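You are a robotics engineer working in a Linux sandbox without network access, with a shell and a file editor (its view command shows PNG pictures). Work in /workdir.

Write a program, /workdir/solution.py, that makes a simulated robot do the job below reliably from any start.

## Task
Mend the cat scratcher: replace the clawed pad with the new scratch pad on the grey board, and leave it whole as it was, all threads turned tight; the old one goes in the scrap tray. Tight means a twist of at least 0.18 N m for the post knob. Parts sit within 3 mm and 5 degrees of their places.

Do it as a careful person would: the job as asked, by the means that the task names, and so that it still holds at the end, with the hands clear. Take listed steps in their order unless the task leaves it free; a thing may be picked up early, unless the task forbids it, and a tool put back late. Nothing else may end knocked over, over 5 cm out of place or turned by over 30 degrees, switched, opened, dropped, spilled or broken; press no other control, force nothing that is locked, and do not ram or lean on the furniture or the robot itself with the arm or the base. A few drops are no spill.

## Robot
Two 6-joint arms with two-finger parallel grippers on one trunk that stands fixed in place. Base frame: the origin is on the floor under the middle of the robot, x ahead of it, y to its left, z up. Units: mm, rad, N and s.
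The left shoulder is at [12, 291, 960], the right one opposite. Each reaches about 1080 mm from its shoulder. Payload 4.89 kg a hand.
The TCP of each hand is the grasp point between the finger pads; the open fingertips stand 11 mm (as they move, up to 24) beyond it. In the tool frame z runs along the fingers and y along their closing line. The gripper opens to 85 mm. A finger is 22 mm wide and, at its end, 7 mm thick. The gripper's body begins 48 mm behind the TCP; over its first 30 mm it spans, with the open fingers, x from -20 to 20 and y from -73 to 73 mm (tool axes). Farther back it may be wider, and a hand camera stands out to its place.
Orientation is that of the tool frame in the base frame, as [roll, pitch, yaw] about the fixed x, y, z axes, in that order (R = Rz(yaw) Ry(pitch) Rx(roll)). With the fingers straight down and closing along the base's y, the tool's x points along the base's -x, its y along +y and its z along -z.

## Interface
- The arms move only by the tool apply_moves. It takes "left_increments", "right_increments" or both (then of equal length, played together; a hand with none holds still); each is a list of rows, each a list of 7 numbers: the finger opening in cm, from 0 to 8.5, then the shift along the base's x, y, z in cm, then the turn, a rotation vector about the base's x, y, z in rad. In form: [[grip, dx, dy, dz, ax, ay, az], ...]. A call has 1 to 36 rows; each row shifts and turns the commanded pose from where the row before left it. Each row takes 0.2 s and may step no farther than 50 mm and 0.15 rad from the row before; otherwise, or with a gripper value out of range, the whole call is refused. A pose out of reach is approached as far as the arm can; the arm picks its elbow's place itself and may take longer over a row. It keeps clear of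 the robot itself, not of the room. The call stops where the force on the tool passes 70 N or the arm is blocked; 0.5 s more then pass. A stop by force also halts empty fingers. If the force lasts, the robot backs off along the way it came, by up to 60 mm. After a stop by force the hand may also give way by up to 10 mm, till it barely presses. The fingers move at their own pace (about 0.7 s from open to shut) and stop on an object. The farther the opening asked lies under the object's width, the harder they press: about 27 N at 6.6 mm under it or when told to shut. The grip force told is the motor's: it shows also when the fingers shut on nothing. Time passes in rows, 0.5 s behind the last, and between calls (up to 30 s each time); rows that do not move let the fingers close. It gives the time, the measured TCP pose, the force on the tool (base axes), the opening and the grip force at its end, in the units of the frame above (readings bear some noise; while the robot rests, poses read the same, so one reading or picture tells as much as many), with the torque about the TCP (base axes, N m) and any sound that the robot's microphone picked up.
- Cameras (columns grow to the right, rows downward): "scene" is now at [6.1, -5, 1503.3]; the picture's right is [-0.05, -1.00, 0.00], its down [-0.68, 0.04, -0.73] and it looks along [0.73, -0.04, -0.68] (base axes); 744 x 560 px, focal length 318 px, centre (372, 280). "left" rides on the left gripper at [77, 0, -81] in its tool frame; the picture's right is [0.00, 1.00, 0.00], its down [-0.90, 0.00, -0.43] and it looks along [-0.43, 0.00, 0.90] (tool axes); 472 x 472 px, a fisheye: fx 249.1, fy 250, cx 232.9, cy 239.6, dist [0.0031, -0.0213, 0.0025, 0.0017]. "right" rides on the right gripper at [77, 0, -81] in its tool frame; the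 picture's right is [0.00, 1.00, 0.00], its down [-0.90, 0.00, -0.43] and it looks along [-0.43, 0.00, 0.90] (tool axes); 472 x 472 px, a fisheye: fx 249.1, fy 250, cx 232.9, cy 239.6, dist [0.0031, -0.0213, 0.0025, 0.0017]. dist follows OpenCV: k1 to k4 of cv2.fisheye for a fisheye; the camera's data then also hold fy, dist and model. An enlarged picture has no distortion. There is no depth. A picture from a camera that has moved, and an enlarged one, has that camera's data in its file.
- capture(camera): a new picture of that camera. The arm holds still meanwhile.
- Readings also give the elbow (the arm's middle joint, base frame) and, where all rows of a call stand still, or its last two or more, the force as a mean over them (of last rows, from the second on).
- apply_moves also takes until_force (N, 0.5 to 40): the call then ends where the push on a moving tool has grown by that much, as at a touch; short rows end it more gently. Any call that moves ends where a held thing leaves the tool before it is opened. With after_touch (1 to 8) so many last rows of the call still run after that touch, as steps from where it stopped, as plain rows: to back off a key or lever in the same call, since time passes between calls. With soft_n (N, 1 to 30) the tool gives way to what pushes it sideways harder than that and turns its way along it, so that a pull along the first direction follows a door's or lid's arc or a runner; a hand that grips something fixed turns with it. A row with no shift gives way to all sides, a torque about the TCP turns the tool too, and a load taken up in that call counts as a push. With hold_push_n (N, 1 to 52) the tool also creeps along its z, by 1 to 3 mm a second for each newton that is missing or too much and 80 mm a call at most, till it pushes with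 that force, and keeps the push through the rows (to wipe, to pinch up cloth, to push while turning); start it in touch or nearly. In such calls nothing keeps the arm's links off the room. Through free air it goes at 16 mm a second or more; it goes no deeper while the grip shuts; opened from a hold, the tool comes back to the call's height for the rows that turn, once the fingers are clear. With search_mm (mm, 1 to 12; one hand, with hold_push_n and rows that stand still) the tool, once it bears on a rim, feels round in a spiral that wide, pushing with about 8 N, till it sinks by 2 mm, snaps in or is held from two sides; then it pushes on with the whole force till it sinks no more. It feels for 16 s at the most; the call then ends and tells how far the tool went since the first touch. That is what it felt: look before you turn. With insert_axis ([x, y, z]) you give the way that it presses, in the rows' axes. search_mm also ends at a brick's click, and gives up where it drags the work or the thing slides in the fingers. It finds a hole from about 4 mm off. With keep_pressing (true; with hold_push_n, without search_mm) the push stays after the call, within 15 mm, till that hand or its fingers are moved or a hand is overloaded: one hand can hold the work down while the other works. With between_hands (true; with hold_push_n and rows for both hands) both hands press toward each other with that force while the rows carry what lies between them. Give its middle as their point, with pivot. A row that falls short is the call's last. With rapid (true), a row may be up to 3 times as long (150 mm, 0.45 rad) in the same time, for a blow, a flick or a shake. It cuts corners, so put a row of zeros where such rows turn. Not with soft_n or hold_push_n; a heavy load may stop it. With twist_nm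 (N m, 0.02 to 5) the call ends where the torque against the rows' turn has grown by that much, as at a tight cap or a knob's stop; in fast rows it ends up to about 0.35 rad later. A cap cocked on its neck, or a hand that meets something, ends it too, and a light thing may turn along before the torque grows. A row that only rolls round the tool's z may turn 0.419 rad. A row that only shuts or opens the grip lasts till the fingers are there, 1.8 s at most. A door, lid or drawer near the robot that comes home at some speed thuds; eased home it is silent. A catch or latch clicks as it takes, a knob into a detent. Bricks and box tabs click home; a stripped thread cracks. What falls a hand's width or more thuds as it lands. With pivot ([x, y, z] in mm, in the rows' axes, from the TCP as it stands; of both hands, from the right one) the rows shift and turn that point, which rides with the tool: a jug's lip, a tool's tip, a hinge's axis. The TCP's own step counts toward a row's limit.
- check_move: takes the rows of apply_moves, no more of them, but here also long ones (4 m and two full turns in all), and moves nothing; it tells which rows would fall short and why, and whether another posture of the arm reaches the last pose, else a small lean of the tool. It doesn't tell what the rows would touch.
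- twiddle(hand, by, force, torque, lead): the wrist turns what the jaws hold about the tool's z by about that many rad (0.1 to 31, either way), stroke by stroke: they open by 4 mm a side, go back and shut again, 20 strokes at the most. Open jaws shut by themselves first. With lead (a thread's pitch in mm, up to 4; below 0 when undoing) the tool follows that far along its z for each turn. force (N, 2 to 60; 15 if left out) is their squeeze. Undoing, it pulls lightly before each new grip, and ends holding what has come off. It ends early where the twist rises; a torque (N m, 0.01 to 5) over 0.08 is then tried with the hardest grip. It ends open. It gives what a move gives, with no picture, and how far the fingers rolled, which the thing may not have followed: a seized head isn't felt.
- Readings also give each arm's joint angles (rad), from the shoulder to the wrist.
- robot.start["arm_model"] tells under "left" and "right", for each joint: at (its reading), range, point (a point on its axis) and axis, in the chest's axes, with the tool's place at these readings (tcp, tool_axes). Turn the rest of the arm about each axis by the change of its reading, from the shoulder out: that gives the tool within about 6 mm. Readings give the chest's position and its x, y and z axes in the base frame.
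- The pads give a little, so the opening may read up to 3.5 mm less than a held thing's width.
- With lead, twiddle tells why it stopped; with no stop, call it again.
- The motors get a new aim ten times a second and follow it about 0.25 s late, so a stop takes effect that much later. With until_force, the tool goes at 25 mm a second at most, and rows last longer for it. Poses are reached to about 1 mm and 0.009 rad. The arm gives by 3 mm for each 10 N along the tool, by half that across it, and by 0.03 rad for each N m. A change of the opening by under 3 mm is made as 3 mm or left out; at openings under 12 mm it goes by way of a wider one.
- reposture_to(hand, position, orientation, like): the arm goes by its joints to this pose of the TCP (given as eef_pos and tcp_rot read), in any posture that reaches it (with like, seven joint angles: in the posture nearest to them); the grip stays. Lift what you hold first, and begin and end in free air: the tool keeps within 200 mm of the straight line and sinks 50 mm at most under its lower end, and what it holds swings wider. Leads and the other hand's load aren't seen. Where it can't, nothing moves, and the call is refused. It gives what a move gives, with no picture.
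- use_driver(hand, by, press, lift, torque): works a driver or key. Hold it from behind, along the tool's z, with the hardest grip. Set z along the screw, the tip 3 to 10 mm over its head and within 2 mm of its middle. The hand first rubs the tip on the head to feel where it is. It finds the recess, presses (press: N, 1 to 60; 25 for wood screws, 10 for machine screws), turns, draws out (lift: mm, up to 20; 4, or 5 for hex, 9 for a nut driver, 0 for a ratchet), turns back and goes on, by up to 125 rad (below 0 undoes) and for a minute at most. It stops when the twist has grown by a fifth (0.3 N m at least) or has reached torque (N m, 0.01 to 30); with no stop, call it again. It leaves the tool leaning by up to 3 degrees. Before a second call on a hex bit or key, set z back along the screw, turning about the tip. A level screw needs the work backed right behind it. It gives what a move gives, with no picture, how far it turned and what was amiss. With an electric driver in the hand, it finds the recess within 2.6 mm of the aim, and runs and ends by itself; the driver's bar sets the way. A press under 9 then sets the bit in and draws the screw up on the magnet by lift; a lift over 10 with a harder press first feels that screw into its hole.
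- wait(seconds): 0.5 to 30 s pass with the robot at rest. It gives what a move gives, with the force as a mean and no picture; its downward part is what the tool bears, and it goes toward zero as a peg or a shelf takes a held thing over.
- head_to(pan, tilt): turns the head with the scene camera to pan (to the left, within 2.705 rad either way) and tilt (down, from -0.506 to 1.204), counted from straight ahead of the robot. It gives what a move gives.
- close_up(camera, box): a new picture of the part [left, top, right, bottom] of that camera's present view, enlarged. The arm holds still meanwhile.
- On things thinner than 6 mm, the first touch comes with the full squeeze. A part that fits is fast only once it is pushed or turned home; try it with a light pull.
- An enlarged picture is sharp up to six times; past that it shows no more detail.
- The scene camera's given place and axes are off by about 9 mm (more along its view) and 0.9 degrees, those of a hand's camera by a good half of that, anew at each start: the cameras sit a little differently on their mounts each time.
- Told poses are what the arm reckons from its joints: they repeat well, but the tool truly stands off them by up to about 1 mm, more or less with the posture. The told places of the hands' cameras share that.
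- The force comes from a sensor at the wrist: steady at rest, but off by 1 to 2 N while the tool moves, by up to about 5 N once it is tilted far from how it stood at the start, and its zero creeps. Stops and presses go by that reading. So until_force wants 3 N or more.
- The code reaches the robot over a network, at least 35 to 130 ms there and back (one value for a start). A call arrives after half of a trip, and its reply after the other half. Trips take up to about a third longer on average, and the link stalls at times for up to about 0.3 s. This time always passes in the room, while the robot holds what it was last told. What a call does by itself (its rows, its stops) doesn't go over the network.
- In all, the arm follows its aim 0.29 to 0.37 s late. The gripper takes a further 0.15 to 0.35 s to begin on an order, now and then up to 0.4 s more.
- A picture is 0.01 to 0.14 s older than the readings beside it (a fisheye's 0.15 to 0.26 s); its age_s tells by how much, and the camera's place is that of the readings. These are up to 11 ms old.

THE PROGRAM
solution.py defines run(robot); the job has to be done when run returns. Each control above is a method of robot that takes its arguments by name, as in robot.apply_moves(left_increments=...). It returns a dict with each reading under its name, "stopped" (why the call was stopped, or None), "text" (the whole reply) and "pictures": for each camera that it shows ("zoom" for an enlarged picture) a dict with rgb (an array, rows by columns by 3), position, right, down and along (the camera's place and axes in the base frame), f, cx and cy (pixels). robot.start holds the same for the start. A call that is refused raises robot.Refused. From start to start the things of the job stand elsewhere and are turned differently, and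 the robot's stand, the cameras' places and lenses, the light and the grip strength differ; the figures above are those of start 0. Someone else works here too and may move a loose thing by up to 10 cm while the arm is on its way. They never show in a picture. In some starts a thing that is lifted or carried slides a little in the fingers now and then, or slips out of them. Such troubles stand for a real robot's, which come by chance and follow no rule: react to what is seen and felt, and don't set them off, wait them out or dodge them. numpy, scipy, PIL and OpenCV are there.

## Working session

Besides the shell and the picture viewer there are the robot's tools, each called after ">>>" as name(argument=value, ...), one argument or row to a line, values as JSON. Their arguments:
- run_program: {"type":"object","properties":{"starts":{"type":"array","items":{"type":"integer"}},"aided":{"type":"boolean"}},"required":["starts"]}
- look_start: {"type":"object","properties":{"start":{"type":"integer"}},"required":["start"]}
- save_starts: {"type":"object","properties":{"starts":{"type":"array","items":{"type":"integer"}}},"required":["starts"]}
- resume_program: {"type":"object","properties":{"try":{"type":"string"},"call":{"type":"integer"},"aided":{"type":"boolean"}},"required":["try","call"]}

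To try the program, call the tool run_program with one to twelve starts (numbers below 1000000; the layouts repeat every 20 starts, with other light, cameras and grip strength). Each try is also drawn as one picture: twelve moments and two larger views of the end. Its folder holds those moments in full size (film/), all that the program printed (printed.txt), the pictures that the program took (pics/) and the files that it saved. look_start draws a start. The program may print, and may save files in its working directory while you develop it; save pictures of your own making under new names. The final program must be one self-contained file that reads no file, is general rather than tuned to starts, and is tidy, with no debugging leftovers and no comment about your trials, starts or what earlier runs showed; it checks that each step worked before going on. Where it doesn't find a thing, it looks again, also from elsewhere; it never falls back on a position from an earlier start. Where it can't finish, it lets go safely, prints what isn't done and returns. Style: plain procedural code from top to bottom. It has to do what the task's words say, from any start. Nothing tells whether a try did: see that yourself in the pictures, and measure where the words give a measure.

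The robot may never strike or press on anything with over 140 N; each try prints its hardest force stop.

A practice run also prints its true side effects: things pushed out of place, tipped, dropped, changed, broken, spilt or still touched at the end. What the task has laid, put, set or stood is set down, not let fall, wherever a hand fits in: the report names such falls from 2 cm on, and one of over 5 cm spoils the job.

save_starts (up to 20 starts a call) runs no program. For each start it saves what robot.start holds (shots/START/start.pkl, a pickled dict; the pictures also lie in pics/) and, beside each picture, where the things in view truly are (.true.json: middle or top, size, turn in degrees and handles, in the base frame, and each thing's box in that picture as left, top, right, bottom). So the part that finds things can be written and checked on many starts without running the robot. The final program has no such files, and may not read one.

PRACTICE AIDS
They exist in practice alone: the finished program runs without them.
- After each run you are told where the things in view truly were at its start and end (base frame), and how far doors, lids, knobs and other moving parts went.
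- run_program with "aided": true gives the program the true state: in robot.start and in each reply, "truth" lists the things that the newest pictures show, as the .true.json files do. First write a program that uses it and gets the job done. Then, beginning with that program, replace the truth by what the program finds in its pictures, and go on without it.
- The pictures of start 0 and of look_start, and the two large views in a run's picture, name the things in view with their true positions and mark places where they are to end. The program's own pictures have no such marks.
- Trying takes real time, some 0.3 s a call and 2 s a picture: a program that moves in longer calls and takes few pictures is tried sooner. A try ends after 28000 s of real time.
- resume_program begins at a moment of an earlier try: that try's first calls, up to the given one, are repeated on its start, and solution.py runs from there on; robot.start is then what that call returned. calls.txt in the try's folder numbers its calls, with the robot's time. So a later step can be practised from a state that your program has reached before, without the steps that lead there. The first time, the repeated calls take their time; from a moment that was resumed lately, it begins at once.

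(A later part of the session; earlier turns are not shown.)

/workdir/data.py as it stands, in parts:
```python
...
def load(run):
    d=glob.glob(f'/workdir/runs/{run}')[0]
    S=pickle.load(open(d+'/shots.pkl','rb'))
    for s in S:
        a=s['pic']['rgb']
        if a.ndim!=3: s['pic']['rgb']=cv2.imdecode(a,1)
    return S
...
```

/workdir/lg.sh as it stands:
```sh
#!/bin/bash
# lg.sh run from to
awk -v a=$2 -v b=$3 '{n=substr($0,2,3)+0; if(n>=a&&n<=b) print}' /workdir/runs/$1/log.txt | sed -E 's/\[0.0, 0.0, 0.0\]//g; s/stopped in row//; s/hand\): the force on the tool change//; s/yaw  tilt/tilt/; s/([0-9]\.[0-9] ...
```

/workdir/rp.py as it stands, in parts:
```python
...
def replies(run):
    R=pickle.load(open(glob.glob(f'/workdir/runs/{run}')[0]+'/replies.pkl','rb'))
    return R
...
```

>>> run_program(
  starts=[200,201,202,203,204,205,206,207,208,209,210,211],
  aided=true,
)

```text
start 200: the program ran to its end; ended at 665 s after 413 calls; force stops 0; side effects: none; picture: runs/019_start200/film.png
truly, at the start (base frame, mm): scratcher base middle [728.0, -63.0, 844.0], turned -88.0 degrees; scratch pad middle [728.0, -63.0, 785.0], turned -148.0 degrees; scratch pad middle [728.0, -63.0, 815.0], turned -58.0 degrees; scratch pad middle [728.0, -63.0, 845.0], turned -148.0 degrees; scratch pad middle [838.0, -358.0, 761.0], turned -72.0 degrees; scratch pad middle [728.0, -63.0, 905.0], turned -158.0 degrees; post collar middle [728.0, -63.0, 927.0], turned -88.0 degrees; post knob middle [728.0, -63.0, 949.0], turned -88.0 degrees; clawed pad middle [728.0, -63.0, 875.0], turned -68.0 degrees; scrap top [744.0, 232.0, 744.0], turned -102.0 degrees; grey board middle [795.0, -380.0, 743.0], turned -105.0 degrees
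truly, at the end (base frame, mm): scratcher base middle [730.0, -64.0, 844.0], turned -87.0 degrees; scratch pad middle [730.0, -64.0, 785.0], turned -147.0 degrees; scratch pad middle [730.0, -64.0, 815.0], turned -57.0 degrees; scratch pad middle [730.0, -65.0, 845.0], turned -147.0 degrees; scratch pad middle [729.0, -65.0, 875.0], turned -67.0 degrees; scratch pad middle [731.0, -65.0, 905.0], turned -157.0 degrees; post collar middle [731.0, -64.0, 927.0], turned -87.0 degrees; post knob middle [730.0, -64.0, 949.0], turned 108.0 degrees; clawed pad middle [742.0, 232.0, 759.0], turned 168.0 degrees; scrap top [744.0, 232.0, 744.0], turned -102.0 degrees
truly, parts that move: gift box right front ear turns from 90 (shut) to 0 (open) degrees: 0 at the start, 0 to 0 on the way, 0 at the end
The scratcher is mended.
calls 413 sim 664.7 real 2521

start 201: the program ran to its end; ended at 806 s after 468 calls; force stops 0; side effects: none; picture: runs/019_start201/film.png
truly, at the start (base frame, mm): scratcher base middle [831.0, 51.0, 844.0], turned -78.0 degrees; scratch pad middle [831.0, 51.0, 785.0], turned -138.0 degrees; scratch pad middle [831.0, 51.0, 815.0], turned -48.0 degrees; scratch pad middle [831.0, 51.0, 845.0], turned -138.0 degrees; scratch pad middle [832.0, -317.0, 761.0], turned -66.0 degrees; scratch pad middle [831.0, 51.0, 905.0], turned -148.0 degrees; post collar middle [831.0, 51.0, 927.0], turned -78.0 degrees; post knob middle [831.0, 51.0, 949.0], turned -78.0 degrees; clawed pad middle [831.0, 51.0, 875.0], turned -58.0 degrees; scrap top [822.0, 335.0, 744.0], turned -55.0 degrees
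truly, at the end (base frame, mm): scratcher base middle [831.0, 49.0, 844.0], turned -77.0 degrees; scratch pad middle [830.0, 49.0, 785.0], turned -137.0 degrees; scratch pad middle [830.0, 49.0, 815.0], turned -47.0 degrees; scratch pad middle [830.0, 49.0, 845.0], turned -137.0 degrees; scratch pad middle [830.0, 49.0, 875.0], turned 123.0 degrees; scratch pad middle [830.0, 49.0, 905.0], turned -147.0 degrees; post collar middle [830.0, 50.0, 927.0], turned -73.0 degrees; post knob middle [831.0, 49.0, 949.0], turned 95.0 degrees; clawed pad middle [823.0, 336.0, 759.0], turned -145.0 degrees; scrap top [822.0, 335.0, 744.0], turned -55.0 degrees
truly, parts that move: gift box right front ear turns from 90 (shut) to 0 (open) degrees: 0 at the start, 0 to 0 on the way, 0 at the end
The scratcher is mended.
calls 468 sim 805.8 real 2862

start 202: the program ran to its end; ended at 706 s after 429 calls; force stops 0; side effects: none; picture: runs/019_start202/film.png
truly, at the start (base frame, mm): scratcher base middle [737.0, 68.0, 844.0], turned -103.0 degrees; scratch pad middle [737.0, 68.0, 785.0], turned -163.0 degrees; scratch pad middle [737.0, 68.0, 815.0], turned -73.0 degrees; scratch pad middle [737.0, 68.0, 845.0], turned -163.0 degrees; scratch pad middle [783.0, -283.0, 761.0], turned 179.0 degrees; scratch pad middle [737.0, 68.0, 905.0], turned -173.0 degrees; post collar middle [737.0, 68.0, 927.0], turned -103.0 degrees; post knob middle [737.0, 68.0, 949.0], turned -103.0 degrees; clawed pad middle [737.0, 68.0, 875.0], turned -83.0 degrees; scrap top [828.0, 316.0, 744.0], turned -112.0 degrees; grey board middle [773.0, -267.0, 743.0], turned -77.0 degrees
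truly, at the end (base frame, mm): scratcher base middle [737.0, 68.0, 844.0], turned -103.0 degrees; scratch pad middle [737.0, 68.0, 785.0], turned -163.0 degrees; scratch pad middle [737.0, 68.0, 815.0], turned -73.0 degrees; scratch pad middle [737.0, 68.0, 845.0], turned -163.0 degrees; scratch pad middle [737.0, 68.0, 875.0], turned -83.0 degrees; scratch pad middle [737.0, 69.0, 905.0], turned -173.0 degrees; post collar middle [737.0, 69.0, 927.0], turned -102.0 degrees; post knob middle [737.0, 68.0, 949.0], turned 111.0 degrees; clawed pad middle [826.0, 315.0, 759.0], turned -23.0 degrees; scrap top [828.0, 316.0, 744.0], turned -112.0 degrees
Trying again: the fingers did not get round the post knob.
The scratcher is mended.
calls 429 sim 705.5 real 2596

start 203: the program ran to its end; ended at 766 s after 480 calls; force stops 0; side effects: none; picture: runs/019_start203/film.png
truly, at the start (base frame, mm): scratcher base middle [791.0, -93.0, 844.0], turned -99.0 degrees; scratch pad middle [791.0, -93.0, 785.0], turned -159.0 degrees; scratch pad middle [791.0, -93.0, 815.0], turned -69.0 degrees; scratch pad middle [791.0, -93.0, 845.0], turned -159.0 degrees; scratch pad middle [788.0, -384.0, 761.0], turned -35.0 degrees; scratch pad middle [791.0, -93.0, 905.0], turned -169.0 degrees; post collar middle [791.0, -93.0, 927.0], turned -99.0 degrees; post knob middle [791.0, -93.0, 949.0], turned -99.0 degrees; clawed pad middle [791.0, -93.0, 875.0], turned -79.0 degrees; scrap top [840.0, 189.0, 744.0], turned -80.0 degrees; grey board middle [864.0, -392.0, 743.0], turned -88.0 degrees
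truly, at the end (base frame, mm): scratcher base middle [793.0, -95.0, 844.0], turned -98.0 degrees; scratch pad middle [793.0, -95.0, 785.0], turned -158.0 degrees; scratch pad middle [793.0, -95.0, 815.0], turned -68.0 degrees; scratch pad middle [793.0, -95.0, 845.0], turned -158.0 degrees; scratch pad middle [792.0, -96.0, 875.0], turned 101.0 degrees; scratch pad middle [794.0, -96.0, 905.0], turned -168.0 degrees; post collar middle [792.0, -95.0, 927.0], turned -91.0 degrees; post knob middle [793.0, -95.0, 949.0], turned 118.0 degrees; clawed pad middle [841.0, 192.0, 759.0], turned 9.0 degrees; scrap top [841.0, 190.0, 744.0], turned -81.0 degrees
truly, parts that move: gift box right front ear turns from 90 (shut) to 0 (open) degrees: 0 at the start, 0 to 0 on the way, 0 at the end
Trying again: the good pad does not go onto the post.
The scratcher is mended.
calls 480 sim 766.4 real 2639

start 204: the program ran to its end; ended at 728 s after 428 calls; force stops 0; side effects: none; picture: runs/019_start204/film.png
truly, at the start (base frame, mm): scratcher base middle [765.0, 42.0, 844.0], turned -115.0 degrees; scratch pad middle [765.0, 42.0, 785.0], turned -175.0 degrees; scratch pad middle [765.0, 42.0, 815.0], turned -85.0 degrees; scratch pad middle [765.0, 42.0, 845.0], turned -175.0 degrees; scratch pad middle [672.0, -302.0, 761.0], turned 35.0 degrees; scratch pad middle [765.0, 42.0, 905.0], turned 175.0 degrees; post collar middle [765.0, 42.0, 927.0], turned -115.0 degrees; post knob middle [765.0, 42.0, 949.0], turned -115.0 degrees; clawed pad middle [765.0, 42.0, 875.0], turned -95.0 degrees; scrap top [789.0, 291.0, 744.0], turned -77.0 degrees
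truly, at the end (base frame, mm): scratcher base middle [766.0, 42.0, 844.0], turned -114.0 degrees; scratch pad middle [766.0, 42.0, 785.0], turned -174.0 degrees; scratch pad middle [766.0, 42.0, 815.0], turned -84.0 degrees; scratch pad middle [766.0, 42.0, 845.0], turned -174.0 degrees; scratch pad middle [767.0, 42.0, 875.0], turned -92.0 degrees; scratch pad middle [766.0, 43.0, 905.0], turned 176.0 degrees; post collar middle [766.0, 43.0, 927.0], turned -114.0 degrees; post knob middle [766.0, 42.0, 949.0], turned 97.0 degrees; clawed pad middle [789.0, 288.0, 759.0], turned 11.0 degrees; scrap top [789.0, 291.0, 744.0], turned -77.0 degrees
The scratcher is mended.
calls 428 sim 728.2 real 2804

start 205: the program ran to its end; ended at 724 s after 432 calls; force stops 0; side effects: none; picture: runs/019_start205/film.png
truly, at the start (base frame, mm): scratcher base middle [839.0, -136.0, 844.0], turned -87.0 degrees; scratch pad middle [839.0, -136.0, 785.0], turned -147.0 degrees; scratch pad middle [839.0, -136.0, 815.0], turned -57.0 degrees; scratch pad middle [839.0, -136.0, 845.0], turned -147.0 degrees; scratch pad middle [731.0, -379.0, 761.0], turned -135.0 degrees; scratch pad middle [839.0, -136.0, 905.0], turned -157.0 degrees; post collar middle [839.0, -136.0, 927.0], turned -87.0 degrees; post knob middle [839.0, -136.0, 949.0], turned -87.0 degrees; clawed pad middle [839.0, -136.0, 875.0], turned -67.0 degrees; scrap top [825.0, 287.0, 744.0], turned -125.0 degrees; grey board middle [799.0, -381.0, 743.0], turned -80.0 degrees; scrap tray middle [825.0, 287.0, 757.0], turned -125.0 degrees
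truly, at the end (base frame, mm): scratcher base middle [847.0, -137.0, 844.0], turned -81.0 degrees; scratch pad middle [848.0, -137.0, 785.0], turned -141.0 degrees; scratch pad middle [848.0, -137.0, 815.0], turned -51.0 degrees; scratch pad middle [848.0, -137.0, 845.0], turned -141.0 degrees; scratch pad middle [847.0, -138.0, 875.0], turned 120.0 degrees; scratch pad middle [847.0, -137.0, 905.0], turned -151.0 degrees; post collar middle [846.0, -137.0, 927.0], turned -82.0 degrees; post knob middle [847.0, -137.0, 949.0], turned 136.0 degrees; clawed pad middle [823.0, 284.0, 759.0], turned -35.0 degrees; scrap top [825.0, 287.0, 744.0], turned -125.0 degrees
truly, parts that move: gift box left front ear turns from 90 (shut) to 0 (open) degrees: -0 at the start, -0 to -0 on the way, -0 at the end; gift box front wall turns from 90 (shut) to 0 (open) degrees: -0 at the start, -0 to -0 on the way, -0 at the end
The scratcher is mended.
calls 432 sim 724.0 real 2614

start 206: the program ran to its end; ended at 788 s after 504 calls; force stops 0; side effects: none; picture: runs/019_start206/film.png
truly, at the start (base frame, mm): scratcher base middle [778.0, -50.0, 844.0], turned -67.0 degrees; scratch pad middle [778.0, -50.0, 785.0], turned -127.0 degrees; scratch pad middle [778.0, -50.0, 815.0], turned -37.0 degrees; scratch pad middle [778.0, -50.0, 845.0], turned -127.0 degrees; scratch pad middle [781.0, -371.0, 761.0], turned -150.0 degrees; scratch pad middle [778.0, -50.0, 905.0], turned -137.0 degrees; post collar middle [778.0, -50.0, 927.0], turned -67.0 degrees; post knob middle [778.0, -50.0, 949.0], turned -67.0 degrees; clawed pad middle [778.0, -50.0, 875.0], turned -47.0 degrees; scrap top [725.0, 252.0, 744.0], turned -87.0 degrees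; scrap tray middle [725.0, 252.0, 757.0], turned -87.0 degrees
truly, at the end (base frame, mm): scratcher base middle [778.0, -50.0, 844.0], turned -67.0 degrees; scratch pad middle [778.0, -50.0, 785.0], turned -126.0 degrees; scratch pad middle [778.0, -50.0, 815.0], turned -36.0 degrees; scratch pad middle [778.0, -50.0, 845.0], turned -126.0 degrees; scratch pad middle [778.0, -49.0, 875.0], turned 134.0 degrees; scratch pad middle [777.0, -49.0, 905.0], turned -136.0 degrees; post collar middle [778.0, -50.0, 927.0], turned -66.0 degrees; post knob middle [778.0, -50.0, 949.0], turned 150.0 degrees; clawed pad middle [721.0, 252.0, 759.0], turned 3.0 degrees; scrap top [725.0, 252.0, 744.0], turned -87.0 degrees
truly, parts that move: gift box left front ear turns from 90 (shut) to 0 (open) degrees: -0 at the start, -0 to -0 on the way, -0 at the end; gift box right front ear turns from 90 (shut) to 0 (open) degrees: 0 at the start, 0 to 0 on the way, 0 at the end
Trying again: the good pad does not go onto the post.
Trying again: the good pad does not go onto the post.
The scratcher is mended.
calls 504 sim 788.5 real 2671

start 207: the program ran to its end; ended at 750 s after 437 calls; force stops 0; side effects: none; picture: runs/019_start207/film.png
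truly, at the start (base frame, mm): scratcher base middle [806.0, -33.0, 844.0], turned -113.0 degrees; scratch pad middle [806.0, -33.0, 785.0], turned -173.0 degrees; scratch pad middle [806.0, -33.0, 815.0], turned -83.0 degrees; scratch pad middle [806.0, -33.0, 845.0], turned -173.0 degrees; scratch pad middle [865.0, -353.0, 761.0], turned -132.0 degrees; scratch pad middle [806.0, -33.0, 905.0], turned 177.0 degrees; post collar middle [806.0, -33.0, 927.0], turned -113.0 degrees; post knob middle [806.0, -33.0, 949.0], turned -113.0 degrees; clawed pad middle [806.0, -33.0, 875.0], turned -93.0 degrees; scrap top [797.0, 218.0, 744.0], turned -80.0 degrees
truly, at the end (base frame, mm): scratcher base middle [806.0, -33.0, 844.0], turned -112.0 degrees; scratch pad middle [807.0, -33.0, 785.0], turned -172.0 degrees; scratch pad middle [807.0, -33.0, 815.0], turned -82.0 degrees; scratch pad middle [807.0, -33.0, 845.0], turned -172.0 degrees; scratch pad middle [806.0, -33.0, 875.0], turned -92.0 degrees; scratch pad middle [806.0, -34.0, 905.0], turned 178.0 degrees; post collar middle [806.0, -34.0, 927.0], turned -115.0 degrees; post knob middle [806.0, -33.0, 949.0], turned 78.0 degrees; clawed pad middle [796.0, 217.0, 759.0], turned -169.0 degrees; scrap top [797.0, 217.0, 744.0], turned -80.0 degrees
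truly, parts that move: gift box right front ear turns from 90 (shut) to 0 (open) degrees: 0 at the start, 0 to 0 on the way, 0 at the end; gift box front wall turns from 90 (shut) to 0 (open) degrees: -0 at the start, -0 to -0 on the way, -0 at the end
The scratcher is mended.
calls 437 sim 750.1 real 2822

start 208: the program ran to its end; ended at 789 s after 455 calls; force stops 0; side effects: none; picture: runs/019_start208/film.png
truly, at the start (base frame, mm): scratcher base middle [747.0, -11.0, 844.0], turned -46.0 degrees; scratch pad middle [747.0, -11.0, 785.0], turned -106.0 degrees; scratch pad middle [747.0, -11.0, 815.0], turned -16.0 degrees; scratch pad middle [747.0, -11.0, 845.0], turned -106.0 degrees; scratch pad middle [676.0, -289.0, 761.0], turned 111.0 degrees; scratch pad middle [747.0, -11.0, 905.0], turned -116.0 degrees; post collar middle [747.0, -11.0, 927.0], turned -46.0 degrees; post knob middle [747.0, -11.0, 949.0], turned -46.0 degrees; clawed pad middle [747.0, -11.0, 875.0], turned -26.0 degrees; scrap top [770.0, 328.0, 744.0], turned -89.0 degrees; grey board middle [750.0, -280.0, 743.0], turned -97.0 degrees; scrap tray middle [770.0, 328.0, 757.0], turned -89.0 degrees
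truly, at the end (base frame, mm): scratcher base middle [747.0, -10.0, 844.0], turned -46.0 degrees; scratch pad middle [748.0, -10.0, 785.0], turned -106.0 degrees; scratch pad middle [748.0, -10.0, 815.0], turned -16.0 degrees; scratch pad middle [748.0, -10.0, 845.0], turned -106.0 degrees; scratch pad middle [748.0, -11.0, 875.0], turned 155.0 degrees; scratch pad middle [747.0, -10.0, 905.0], turned -116.0 degrees; post collar middle [748.0, -9.0, 927.0], turned -66.0 degrees; post knob middle [747.0, -10.0, 949.0], turned 145.0 degrees; clawed pad middle [769.0, 327.0, 759.0], turned 1.0 degrees; scrap top [770.0, 328.0, 744.0], turned -89.0 degrees
Trying again: the collar left the fingers.
Trying again: the fingers did not get round the post knob.
The scratcher is mended.
calls 455 sim 788.9 real 2848

start 209: the program ran to its end; ended at 721 s after 445 calls; force stops 0; side effects: none; picture: runs/019_start209/film.png
truly, at the start (base frame, mm): scratcher base middle [796.0, -74.0, 844.0], turned -119.0 degrees; scratch pad middle [796.0, -74.0, 785.0], turned -179.0 degrees; scratch pad middle [796.0, -74.0, 815.0], turned -89.0 degrees; scratch pad middle [796.0, -74.0, 845.0], turned -179.0 degrees; scratch pad middle [767.0, -378.0, 761.0], turned 88.0 degrees; scratch pad middle [796.0, -74.0, 905.0], turned 171.0 degrees; post collar middle [796.0, -74.0, 927.0], turned -119.0 degrees; post knob middle [796.0, -74.0, 949.0], turned -119.0 degrees; clawed pad middle [796.0, -74.0, 875.0], turned -99.0 degrees; scrap top [819.0, 283.0, 744.0], turned -70.0 degrees
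truly, at the end (base frame, mm): scratcher base middle [796.0, -74.0, 844.0], turned -119.0 degrees; scratch pad middle [796.0, -74.0, 785.0], turned -180.0 degrees; scratch pad middle [796.0, -74.0, 815.0], turned -90.0 degrees; scratch pad middle [796.0, -74.0, 845.0], turned -180.0 degrees; scratch pad middle [796.0, -74.0, 875.0], turned -100.0 degrees; scratch pad middle [796.0, -75.0, 905.0], turned 170.0 degrees; post collar middle [796.0, -74.0, 927.0], turned -119.0 degrees; post knob middle [796.0, -74.0, 949.0], turned 63.0 degrees; clawed pad middle [820.0, 283.0, 759.0], turned -160.0 degrees; scrap top [820.0, 284.0, 744.0], turned -70.0 degrees
truly, parts that move: gift box left front ear turns from 90 (shut) to 0 (open) degrees: -0 at the start, -0 to -0 on the way, -0 at the end
The scratcher is mended.
calls 445 sim 721.4 real 2661

start 210: the program ran to its end; ended at 719 s after 414 calls; force stops 0; side effects: none; picture: runs/019_start210/film.png
truly, at the start (base frame, mm): scratcher base middle [712.0, -51.0, 844.0], turned -74.0 degrees; scratch pad middle [712.0, -51.0, 785.0], turned -134.0 degrees; scratch pad middle [712.0, -51.0, 815.0], turned -44.0 degrees; scratch pad middle [712.0, -51.0, 845.0], turned -134.0 degrees; scratch pad middle [832.0, -305.0, 761.0], turned 1.0 degrees; scratch pad middle [712.0, -51.0, 905.0], turned -144.0 degrees; post collar middle [712.0, -51.0, 927.0], turned -74.0 degrees; post knob middle [712.0, -51.0, 949.0], turned -74.0 degrees; clawed pad middle [712.0, -51.0, 875.0], turned -54.0 degrees; scrap top [780.0, 244.0, 744.0], turned -93.0 degrees; scrap tray middle [780.0, 244.0, 757.0], turned -93.0 degrees
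truly, at the end (base frame, mm): scratcher base middle [712.0, -51.0, 844.0], turned -74.0 degrees; scratch pad middle [712.0, -51.0, 785.0], turned -134.0 degrees; scratch pad middle [712.0, -51.0, 815.0], turned -44.0 degrees; scratch pad middle [712.0, -51.0, 845.0], turned -134.0 degrees; scratch pad middle [711.0, -52.0, 875.0], turned -52.0 degrees; scratch pad middle [711.0, -50.0, 905.0], turned -144.0 degrees; post collar middle [711.0, -51.0, 927.0], turned -75.0 degrees; post knob middle [712.0, -51.0, 949.0], turned 118.0 degrees; clawed pad middle [781.0, 243.0, 759.0], turned -3.0 degrees; scrap top [780.0, 243.0, 744.0], turned -93.0 degrees
The scratcher is mended.
calls 414 sim 719.4 real 2621

start 211: the program ran to its end; ended at 738 s after 457 calls; force stops 0; side effects: none; picture: runs/019_start211/film.png
truly, at the start (base frame, mm): scratcher base middle [831.0, 54.0, 844.0], turned -103.0 degrees; scratch pad middle [831.0, 54.0, 785.0], turned -163.0 degrees; scratch pad middle [831.0, 54.0, 815.0], turned -73.0 degrees; scratch pad middle [831.0, 54.0, 845.0], turned -163.0 degrees; scratch pad middle [797.0, -292.0, 761.0], turned -144.0 degrees; scratch pad middle [831.0, 54.0, 905.0], turned -173.0 degrees; post collar middle [831.0, 54.0, 927.0], turned -103.0 degrees; post knob middle [831.0, 54.0, 949.0], turned -103.0 degrees; clawed pad middle [831.0, 54.0, 875.0], turned -83.0 degrees; scrap top [834.0, 339.0, 744.0], turned -60.0 degrees
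truly, at the end (base frame, mm): scratcher base middle [841.0, 55.0, 844.0], turned -100.0 degrees; scratch pad middle [840.0, 56.0, 785.0], turned -160.0 degrees; scratch pad middle [840.0, 56.0, 815.0], turned -70.0 degrees; scratch pad middle [840.0, 56.0, 845.0], turned -160.0 degrees; scratch pad middle [840.0, 55.0, 875.0], turned -80.0 degrees; scratch pad middle [842.0, 56.0, 905.0], turned -170.0 degrees; post collar middle [841.0, 56.0, 927.0], turned -96.0 degrees; post knob middle [841.0, 55.0, 949.0], turned 101.0 degrees; clawed pad middle [830.0, 341.0, 759.0], turned -151.0 degrees; scrap top [834.0, 339.0, 744.0], turned -60.0 degrees
truly, parts that move: gift box left front ear turns from 90 (shut) to 0 (open) degrees: -0 at the start, -0 to -0 on the way, -0 at the end; gift box front wall turns from 90 (shut) to 0 (open) degrees: -0 at the start, -0 to -0 on the way, -0 at the end; gift box right front ear turns from 90 (shut) to 0 (open) degrees: 0 at the start, 0 to 0 on the way, 0 at the end
The scratcher is mended.
calls 457 sim 737.5 real 2960
```

```bash
cd /workdir; for r in 203 206; do n=$(grep -m1 "!! put_on_post" runs/019_start$r/log.txt | cut -c2-4); echo == $r $n; grep -n "put_on_post" runs/019_start$r/log.txt | cut -c1-80 | head -12; done; n=$(grep -m1 "!! put_on_post" runs/019_start206/log.txt | cut -c2-4); ./lg.sh 019_start206 $((n-50)) $n 180
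```

```text
== 203 301
116:[218  376.2] deliver new pad put_on_post <lambda>
123:[232  400.5]   put_on_post right
136:[252  432.6] deliver good pad put_on_post <lambda>
142:[261  448.7]   put_on_post right
178:[301  494.1]     !! put_on_post Retry the good pad does not go onto the post
188:[317  517.4]   put_on_post right
201:[337  546.3] deliver collar put_on_post <lambda>
207:[347  561.2]   put_on_post right
219:[367  585.7] deliver post knob put_on_post <lambda>
225:[378  601.7]   put_on_post right
== 206 282
106:[203  342.2] deliver new pad put_on_post <lambda>
112:[214  363.9]   put_on_post right
125:[232  392.7] deliver good pad put_on_post <lambda>
131:[243  410.8]   put_on_post right
167:[282  458.6]     !! put_on_post Retry the good pad does not go onto the post
176:[297  478.9]   put_on_post right
212:[337  526.0]     !! put_on_post Retry the good pad does not go onto the post
221:[350  544.7]   put_on_post right
234:[368  571.4] deliver collar put_on_post <lambda>
240:[377  585.1]   put_on_post right
252:[397  609.5] deliver post knob put_on_post <lambda>
258:[407  623.6]   put_on_post right
[232 392.7] =fit_on_post new pad [778.0, -49.2, 860.2] [134.1, 0.0, 0.0] support 0.92 | err [0.0, -0.2, 0.2] yaw 0.1 tilt 0 (scratch pad)
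[232 392.7] =fit_on_post pad [778.1, -49.7, 830.2] [233.2, 0.0, 0.0] support 0.64 | err [0.1, 0.3, 0.2] yaw -0.8 tilt 0 (scratch pad)
[232 392.7] deliver good pad put_on_post <lambda>
[232 392.7] =choose_hand right grip 35.0
[232 392.7] take right good pad
[235 398.8] =seek True good pad [686.0, -509.7, 738.8] [165.2, 0.3, -1.0] merit 0.94 | err [0.0, -0.7, -1.2] yaw 0.2 tilt 0 (scratch pad)
[239 402.9] mv r {'until_force': 6} [719.9, -518.4, 765.2] F [0.2, -0.1, 0.7] Mz -0.01 w 72.0
[242 408.2] =set_fingers 48.44 w 53.2 gf 20.8 F [-0.2, 0.3, 1.6] at [718.7, -519.3, 765.4] lastfit 0.97 [686.2, -509.9, 739.2] [165.2, 0.3, -1.0]
[243 410.8] put_on_post right
[247 418.0] =sight_stud True [777.7, -49.5, 934.2] support 0.88 | err [-0.3, 0.5] base yaw -66.0
[248 418.0] =pose_in_hand [-19.8, -0.7, -53.2] [0.1, 0.0, -35.2] support 0.78 | err [7.8, 6.3, 1.9] yaw 0.5 tilt 36 (scratch pad)
[249 418.0] TEXT right hand out of reach, approached as far as the arm can: row 2 (row 2: joint 3 at its end (1 is at the shoulder); short by 9.0 mm and 0.07 rad)
[250 420.3] =pose_in_hand [-20.5, -0.9, -52.8] [0.1, 0.0, -35.2] support 0.82 | err [5.2, 4.0, -0.6] yaw 0.3 tilt 26 (scratch pad)
[250 420.3] feel_onto_post right [811.4, -16.5, 921.6] 
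[251 420.3] TEXT right hand out of reach, approached as far as the arm can: row 1 (row 1: joint 3 at its end (1 is at the shoulder); short by 14.0 mm and 0.10 rad)
[252 422.1] TEXT right hand out of reach, approached as far as the arm can: row 1 (row 1: joint 3 at its end (1 is at the shoulder); short by 14.0 mm and 0.10 rad)
[253 423.0] TEXT right hand out of reach, approached as far as the arm can: row 1 (row 1: joint 3 at its end (1 is at the shoulder); short by 13.0 mm and 0.10 rad)
[253 423.8] =feel_onto_post False INSERT seated [811.4, -16.5, 921.6] at [765.9, 13.9, 995.4]
[254 423.8] mv r {'until_force': 6} [764.9, 13.7, 997.9] F [0.5, -0.5, -0.7] Mz -0.07 w 53.2
[257 427.4] =sight_stud True [777.8, -49.5, 934.2] support 0.88 | err [-0.2, 0.5] base yaw -66.0
[258 427.4] =pose_in_hand [-20.1, -1.0, -52.8] [0.2, 0.0, -35.1] support 0.79 | err [7.5, 5.7, 1.2] yaw 0.5 tilt 36 (scratch pad)
[259 427.4] TEXT right hand out of reach, approached as far as the arm can: row 2 (row 2: joint 3 at its end (1 is at the shoulder); short by 9.0 mm and 0.07 rad)
[260 429.8] =pose_in_hand [-20.4, -0.7, -52.7] [0.1, 0.0, -35.2] support 0.83 | err [5.9, 4.4, 0.4] yaw -0.3 tilt 26 (scratch pad)
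[260 429.8] feel_onto_post right [811.5, -16.8, 921.5] 
[261 429.8] TEXT right hand out of reach, approached as far as the arm can: row 1 (row 1: joint 3 at its end (1 is at the shoulder); short by 14.0 mm and 0.10 rad)
[262 431.6] TEXT right hand out of reach, approached as far as the arm can: row 1 (row 1: joint 3 at its end (1 is at the shoulder); short by 14.0 mm and 0.10 rad)
[263 432.5] TEXT right hand out of reach, approached as far as the arm can: row 1 (row 1: joint 3 at its end (1 is at the shoulder); short by 14.0 mm and 0.10 rad)
[263 433.3] =feel_onto_post False INSERT seated [811.5, -16.8, 921.5] at [764.4, 14.5, 995.4]
[264 433.3] mv r {'until_force': 6} [764.8, 14.0, 998.0] F [0.5, -0.5, -1.0] Mz -0.06 w 53.2
[266 435.7] =sight_stud True [777.9, -49.5, 934.2] support 0.92 | err [-0.1, 0.5] base yaw -66.0
[267 435.7] =pose_in_hand [-19.9, -1.0, -53.3] [0.2, 0.0, -35.2] support 0.80 | err [7.5, 6.4, 1.1] yaw 0.7 tilt 36 (scratch pad)
[268 435.7] TEXT right hand out of reach, approached as far as the arm can: row 2 (row 2: joint 3 at its end (1 is at the shoulder); short by 9.0 mm and 0.07 rad)
[269 438.1] =pose_in_hand [-20.7, -0.7, -52.6] [0.1, 0.0, -35.2] support 0.79 | err [5.4, 4.1, 0.5] yaw 0.4 tilt 26 (scratch pad)
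[269 438.1] feel_onto_post right [811.7, -16.6, 921.3] 
[270 438.1] TEXT right hand out of reach, approached as far as the arm can: row 1 (row 1: joint 3 at its end (1 is at the shoulder); short by 14.0 mm and 0.10 rad)
[271 439.9] TEXT right hand out of reach, approached as far as the arm can: row 1 (row 1: joint 3 at its end (1 is at the shoulder); short by 14.0 mm and 0.10 rad)
[272 440.7] TEXT right hand out of reach, approached as far as the arm can: row 1 (row 1: joint 3 at its end (1 is at the shoulder); short by 14.0 mm and 0.10 rad)
[272 441.6] =feel_onto_post False INSERT seated [811.7, -16.6, 921.3] at [764.5, 13.7, 995.4]
[273 441.6] mv r {'until_force': 6} [764.7, 13.4, 997.9] F [0.7, -0.5, -0.3] Mz -0.06 w 53.2
[273 442.4] park right
[276 448.6] =pose_in_hand [-30.3, -0.6, -43.9] [-0.1, 0.0, -16.1] support 0.92 | err [4.0, -1.2, -0.9] yaw -0.3 tilt 16 (scratch pad)
[278 451.1] mv r {'until_force': 7} STOP 13 (right [726.6, -520.5, 772.2] F [-0.4, -0.4, 1.7] Mz -0.03 w 53.2
[280 456.6] =set_fingers 71.94 w 72.0 gf 0.1 F [-0.1, -0.9, 0.5] at [726.7, -520.5, 772.2] lastfit 0.92 [-61.7, 0.2, -9.1] [0.8, 0.0, 62.7]
[282 458.6] =seek True good pad [686.2, -510.4, 739.3] [165.0, 0.4, -0.3] merit 0.95 | err [-0.8, -0.4, -0.7] yaw 0.0 tilt 0 (scratch pad)
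[282 458.6] !! put_on_post Retry the good pad does not go onto the post
[282 458.6] find_again good pad
```

```bash
cd /workdir && for r in 203 206; do echo == $r; ./lg.sh 019_start$r 130 420 170 | grep -E "pose_in_hand|take |set_fingers 4[58]|choose_hand" ; done
```

```text
== 203
[131 231.0] =pose_in_hand [0.5, -0.1, -24.8] [0.0, 0.0, -0.3] support 1.00 | err [0.7, -1.0, -0.6] tilt 0 (post collar)
[142 245.8] =choose_hand right grip 35.0
[142 245.8] take right good pad
[150 257.2] =set_fingers 48.44 w 53.2 gf 15.4 F [-1.0, -0.4, 0.9] at [828.0, -88.4, 917.1] lastfit 0.87 [793.6, -95.7, 889.8] [12.4, 0.0, 0.0]
[151 258.3] =set_fingers 45.44 w 52.8 gf 24.9 F [-1.3, -0.7, 0.8] at [827.9, -88.4, 917.1] lastfit 0.87 [793.6, -95.7, 889.8] [12.4, 0.0, 0.0]
[155 268.8] =pose_in_hand [-34.6, -0.2, -31.6] [-0.1, 0.0, -4.8] support 0.80 | err [1.1, -0.8, -1.0] yaw -0.5 tilt 4 (scratch pad)
[173 292.4] =choose_hand None grip -35.0
[173 292.4] =choose_hand right grip 35.0
[173 292.4] take right clawed pad
[182 305.5] =set_fingers 48.44 w 53.2 gf 16.0 F [0.2, 0.3, 2.6] at [786.1, -62.7, 887.1] lastfit 0.91 [793.5, -95.8, 856.3] [102.7, 0.0, 0.0]
[186 317.1] =pose_in_hand [-31.8, 0.6, -30.3] [0.4, 0.0, -1.3] support 0.91 | err [2.0, -0.1, -3.1] yaw 0.3 tilt 0 (clawed pad)
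[192 327.0] =choose_hand left grip 35.0
[192 327.0] take left clawed pad
[202 349.9] =set_fingers 48.44 w 53.5 gf 15.8 F [0.0, 0.4, 0.3] at [698.7, 36.9, 769.4] lastfit 0.86 [730.0, 45.9, 736.3] [14.5, 0.0, 0.0]
[211 365.5] =pose_in_hand [-30.4, -0.2, -36.4] [-0.1, 0.0, -5.3] support 0.99 | err [2.9, 0.8, -4.4] yaw 0.4 tilt 5 (clawed pad)
[218 376.2] =choose_hand right grip 35.0
[218 376.2] take right new pad
[231 398.6] =set_fingers 48.44 w 53.2 gf 15.6 F [-2.1, -0.5, 2.1] at [816.3, -405.0, 772.7] lastfit 1.00 [788.2, -384.6, 746.0] [144.4, -0.3, -1.0]
[237 408.5] =pose_in_hand [-35.4, -0.5, -27.4] [-0.0, 0.0, -0.7] support 0.77 | err [1.1, -1.0, -0.4] yaw 0.1 tilt 0 (scratch pad)
[239 410.3] =pose_in_hand [-35.2, -0.4, -27.4] [-0.1, 0.0, -0.7] support 0.79 | err [1.0, -0.9, -0.5] yaw -0.5 tilt 1 (scratch pad)
[252 432.6] =choose_hand right grip 35.0
[252 432.6] take right good pad
[260 446.2] =set_fingers 48.44 w 53.2 gf 16.0 F [-0.8, -0.3, 1.1] at [828.6, -547.0, 766.2] lastfit 0.91 [792.7, -546.6, 739.6] [0.2, 0.4, -1.3]
[266 455.1] =pose_in_hand [-32.3, -0.3, -42.8] [-0.1, 0.0, -13.5] support 0.84 | err [4.3, -0.9, -0.2] yaw 0.3 tilt 12 (scratch pad)
[268 457.9] =pose_in_hand [-32.0, -0.4, -43.1] [-0.1, 0.0, -13.4] support 0.85 | err [1.7, -1.4, -1.1] yaw 0.3 tilt 4 (scratch pad)
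[276 464.3] =pose_in_hand [-32.0, -0.2, -43.1] [-0.1, 0.0, -13.5] support 0.84 | err [3.5, -0.0, -0.3] yaw 0.2 tilt 13 (scratch pad)
[278 467.3] =pose_in_hand [-32.2, 0.1, -42.9] [-0.1, 0.0, -13.5] support 0.83 | err [1.1, -0.7, -1.2] yaw -0.4 tilt 4 (scratch pad)
[286 473.7] =pose_in_hand [-32.1, -0.2, -43.1] [-0.1, 0.0, -13.4] support 0.85 | err [3.6, -0.6, -0.8] yaw 0.3 tilt 12 (scratch pad)
[288 476.3] =pose_in_hand [-32.2, -0.1, -42.7] [-0.1, 0.0, -13.5] support 0.84 | err [2.0, -0.7, -0.3] yaw 0.2 tilt 4 (scratch pad)
[295 485.3] =pose_in_hand [-31.8, -0.2, -42.8] [-0.1, 0.0, -13.4] support 0.88 | err [3.5, -1.6, -0.7] yaw 0.0 tilt 13 (scratch pad)
[305 500.2] =choose_hand right grip 35.0
[305 500.2] take right good pad
[315 514.5] =set_fingers 48.44 w 53.2 gf 15.3 F [-0.9, 0.2, 0.4] at [826.7, -545.9, 766.2] lastfit 0.95 [792.1, -546.0, 739.8] [-0.2, -0.4, -1.2]
[316 515.5] =set_fingers 45.44 w 52.8 gf 24.8 F [-0.7, 0.4, 1.1] at [826.7, -545.9, 766.3] lastfit 0.95 [792.1, -546.0, 739.8] [-0.2, -0.4, -1.2]
[322 523.8] =pose_in_hand [-33.7, -0.0, -29.2] [0.1, 0.0, -2.6] support 0.73 | err [0.7, -0.3, -1.4] yaw -0.3 tilt 2 (scratch pad)
[324 525.8] =pose_in_hand [-33.7, -0.2, -30.0] [0.1, 0.0, -4.5] support 0.77 | err [1.3, -0.7, -1.4] yaw -0.3 tilt 1 (scratch pad)
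[337 546.3] =choose_hand right grip 0.0
[337 546.3] take right collar
[352 566.4] =pose_in_hand [-0.2, -0.1, -23.8] [0.0, 0.0, -0.4] support 1.00 | err [1.3, -0.7, -0.5] tilt 1 (post collar)
[354 568.2] =pose_in_hand [0.1, -0.2, -23.4] [0.0, 0.0, -0.3] support 0.97 | err [1.3, -0.8, 0.6] tilt 0 (post collar)
[367 585.7] =choose_hand right grip 0.0
[367 585.7] take right post knob
[383 606.8] =pose_in_hand [-1.1, -0.2, -23.2] support 0.98 | err [-0.4, -0.9, 3.0] tilt 0 (post knob)
[385 608.6] =pose_in_hand [-1.4, -0.1, -23.4] support 0.99 | err [-0.5, -1.4, 2.2] tilt 1 (post knob)
== 206
[130 227.4] =pose_in_hand [0.9, -0.9, -24.0] [0.0, 0.0, 0.4] support 1.00 | err [1.3, -0.8, -1.0] tilt 0 (post collar)
[145 245.5] =choose_hand right grip 35.0
[145 245.5] take right good pad
[155 259.4] =set_fingers 48.44 w 53.2 gf 20.7 F [0.4, -0.4, 1.1] at [803.5, -26.6, 916.2] lastfit 0.94 [778.9, -50.1, 889.5] [43.5, 0.0, 0.0]
[159 270.0] =pose_in_hand [-33.9, -1.0, -27.7] [-0.6, 0.0, -0.4] support 0.78 | err [0.3, -0.7, -1.2] yaw -0.5 tilt 0 (scratch pad)
[177 293.5] =choose_hand left grip -35.0
[177 293.5] take left clawed pad
[188 316.6] =set_fingers 48.44 w 53.2 gf 20.9 F [0.1, -0.9, 0.7] at [752.2, -24.7, 886.3] lastfit 0.82 [781.0, -53.9, 856.7] [133.2, 0.0, 0.0]
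[196 331.4] =pose_in_hand [40.3, -1.7, -31.1] [0.3, 0.0, 1.6] support 0.92 | err [3.3, -1.9, -4.6] yaw -0.1 tilt 0 (clawed pad)
[203 342.2] =choose_hand right grip 35.0
[203 342.2] take right new pad
[213 362.1] =set_fingers 48.44 w 53.2 gf 20.9 F [0.1, -0.6, 1.4] at [811.4, -354.1, 771.7] lastfit 0.99 [781.7, -371.1, 745.5] [30.4, 1.2, 0.1]
[219 370.3] =pose_in_hand [-34.8, -0.5, -27.2] [-0.2, 0.0, -0.2] support 0.80 | err [-0.1, -0.0, -1.2] yaw -0.5 tilt 0 (scratch pad)
[221 372.3] =pose_in_hand [-34.4, -0.7, -27.2] [-0.3, 0.0, -0.4] support 0.69 | err [0.2, -0.7, -1.6] yaw -0.1 tilt 1 (scratch pad)
[232 392.7] =choose_hand right grip 35.0
[232 392.7] take right good pad
[242 408.2] =set_fingers 48.44 w 53.2 gf 20.8 F [-0.2, 0.3, 1.6] at [718.7, -519.3, 765.4] lastfit 0.97 [686.2, -509.9, 739.2] [165.2, 0.3, -1.0]
[248 418.0] =pose_in_hand [-19.8, -0.7, -53.2] [0.1, 0.0, -35.2] support 0.78 | err [7.8, 6.3, 1.9] yaw 0.5 tilt 36 (scratch pad)
[250 420.3] =pose_in_hand [-20.5, -0.9, -52.8] [0.1, 0.0, -35.2] support 0.82 | err [5.2, 4.0, -0.6] yaw 0.3 tilt 26 (scratch pad)
[258 427.4] =pose_in_hand [-20.1, -1.0, -52.8] [0.2, 0.0, -35.1] support 0.79 | err [7.5, 5.7, 1.2] yaw 0.5 tilt 36 (scratch pad)
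[260 429.8] =pose_in_hand [-20.4, -0.7, -52.7] [0.1, 0.0, -35.2] support 0.83 | err [5.9, 4.4, 0.4] yaw -0.3 tilt 26 (scratch pad)
[267 435.7] =pose_in_hand [-19.9, -1.0, -53.3] [0.2, 0.0, -35.2] support 0.80 | err [7.5, 6.4, 1.1] yaw 0.7 tilt 36 (scratch pad)
[269 438.1] =pose_in_hand [-20.7, -0.7, -52.6] [0.1, 0.0, -35.2] support 0.79 | err [5.4, 4.1, 0.5] yaw 0.4 tilt 26 (scratch pad)
[276 448.6] =pose_in_hand [-30.3, -0.6, -43.9] [-0.1, 0.0, -16.1] support 0.92 | err [4.0, -1.2, -0.9] yaw -0.3 tilt 16 (scratch pad)
[286 464.3] =choose_hand right grip 35.0
[286 464.3] take right good pad
[296 477.0] =set_fingers 48.44 w 53.2 gf 20.9 F [0.3, -0.8, 0.5] at [720.6, -518.7, 765.3] lastfit 0.93 [687.2, -510.7, 739.6] [165.1, 0.5, -1.0]
[302 486.0] =pose_in_hand [-29.2, -0.8, -44.5] [0.1, 0.0, -22.0] support 0.71 | err [5.0, 3.5, -0.6] yaw -0.3 tilt 22 (scratch pad)
[304 488.4] =pose_in_hand [-29.4, -0.7, -44.2] [0.1, 0.0, -22.1] support 0.78 | err [2.6, 1.4, -1.0] yaw -0.4 tilt 12 (scratch pad)
[312 494.8] =pose_in_hand [-29.5, -1.0, -44.4] [0.2, 0.0, -22.1] support 0.76 | err [4.3, 4.1, -0.5] yaw -0.4 tilt 22 (scratch pad)
[314 497.2] =pose_in_hand [-29.4, -1.1, -44.6] [0.1, 0.0, -22.1] support 0.77 | err [3.0, 1.2, -0.6] yaw 0.1 tilt 12 (scratch pad)
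[322 503.6] =pose_in_hand [-29.4, -0.9, -44.2] [0.2, 0.0, -22.1] support 0.75 | err [4.2, 3.9, -0.2] yaw -0.4 tilt 22 (scratch pad)
[324 506.1] =pose_in_hand [-29.4, -1.0, -44.3] [-0.0, 0.0, -22.2] support 0.77 | err [2.9, 1.6, -0.6] yaw -0.5 tilt 12 (scratch pad)
[331 515.7] =pose_in_hand [-30.8, -0.9, -41.6] [0.2, 0.0, -17.7] support 0.90 | err [4.7, -1.8, -0.2] yaw -0.1 tilt 17 (scratch pad)
[341 531.9] =choose_hand right grip 35.0
[341 531.9] take right good pad
[349 542.8] =set_fingers 48.44 w 53.2 gf 20.7 F [0.2, -0.6, 1.2] at [719.7, -518.5, 764.8] lastfit 0.97 [687.4, -509.3, 739.3] [164.9, 0.7, -1.0]
[355 551.8] =pose_in_hand [-34.4, -0.6, -26.1] [-0.5, 0.0, -0.2] support 0.77 | err [0.4, -0.1, -1.8] yaw -0.4 tilt 0 (scratch pad)
[357 553.6] =pose_in_hand [-34.4, -0.5, -26.3] [-0.6, 0.0, -0.3] support 0.73 | err [0.8, -0.6, -1.9] yaw -0.4 tilt 0 (scratch pad)
[368 571.4] =choose_hand right grip 0.0
[368 571.4] take right collar
[382 590.3] =pose_in_hand [-0.3, -0.6, -22.8] [0.0, 0.0, 0.3] support 0.97 | err [0.1, 0.2, -1.0] tilt 0 (post collar)
[384 592.1] =pose_in_hand [0.4, -0.5, -23.3] [0.0, 0.0, -0.4] support 1.00 | err [0.7, 0.1, -0.6] tilt 1 (post collar)
[397 609.5] =choose_hand right grip 0.0
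[397 609.5] take right post knob
[412 629.2] =pose_in_hand [-0.3, -0.5, -25.1] support 0.89 | err [0.3, 0.2, -0.5] tilt 0 (post knob)
[414 631.0] =pose_in_hand [-0.5, -0.9, -25.5] support 0.91 | err [-0.1, -0.3, -0.3] tilt 1 (post knob)
```

```bash
cd /workdir && for r in runs/019_start2*; do echo -n "${r: -3}: "; grep -E "pose_in_hand.*pad\)" $r/log.txt | sed -E 's/.*tilt ([0-9]+).*/\1/' | tr '\n' ' '; echo -n " | gf "; grep -E "set_fingers (48|45)\.4" $r/log.txt | sed -E 's/.* gf ([0-9.]+).*/\1/' | tr '\n' ' '; echo; done
```

```text
200: 1 1 0 1 0 1  | gf 14.2 26.4 14.1 26.5 13.2 26.6 13.5 26.9 
201: 2 4 4 1 1 3 1  | gf 13.2 18.7 11.7 19.6 12.7 18.9 13.2 19.1 12.2 19.3 
202: 0 0 1 1 0 1  | gf 17.4 16.6 16.8 17.2 
203: 4 0 5 0 1 12 4 13 4 12 4 13 2 1  | gf 15.4 24.9 16.0 15.8 15.6 16.0 15.3 24.8 
204: 0 0 1 1 0 1  | gf 12.4 19.4 13.1 19.4 13.6 19.7 14.0 19.2 
205: 1 0 0 1 1 0 2  | gf 19.4 18.2 18.4 17.9 18.3 
206: 0 0 0 1 36 26 36 26 36 26 16 22 12 22 12 22 12 17 0 0  | gf 20.7 20.9 20.9 20.8 20.9 20.7 
207: 0 0 1 1 0 3  | gf 19.8 17.6 21.0 20.8 
208: 0 0 2 1 2 0  | gf 12.3 22.2 12.1 22.1 10.9 22.2 11.4 21.8 
209: 0 0 0 0 1 1 1  | gf 12.4 22.1 13.3 22.4 13.2 22.6 13.9 22.3 13.6 22.5 
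210: 3 2 2 1 0 1  | gf 17.8 16.3 16.1 16.4 
211: 0 1 0 1 1 0 1  | gf 15.5 15.8 15.7 16.0 15.5 
```

```bash
cd /workdir && python - <<'E'
import pickle,numpy as np
for s in (205,211,200,203):
    R=pickle.load(open(f'runs/019_start{s}/replies.pkl','rb'));last=None;out=[]
    for i,(n,kw,r) in enumerate(R):
        T=[t for t in r.get('truth') or [] if 'base' in t['name']]
        if T:
            c=(tuple(T[0]['centre'][:2]),T[0]['yaw'])
            if last and (np.hypot(*np.subtract(c[0],last[0]))>1.5 or abs(c[1]-last[1])>1.5): out.append((i,c)); last=c
            last=last or c
    print(s,out)
E
```

```text
205 [(65, ((841.0, -136.0), -85.0)), (75, ((843.0, -136.0), -84.0)), (93, ((846.0, -138.0), -80.0))]
211 [(89, ((834.0, 54.0), -99.0)), (99, ((837.0, 53.0), -97.0)), (410, ((841.0, 54.0), -99.0))]
200 [(108, ((730.0, -64.0), -87.0))]
203 [(101, ((793.0, -95.0), -98.0))]
```

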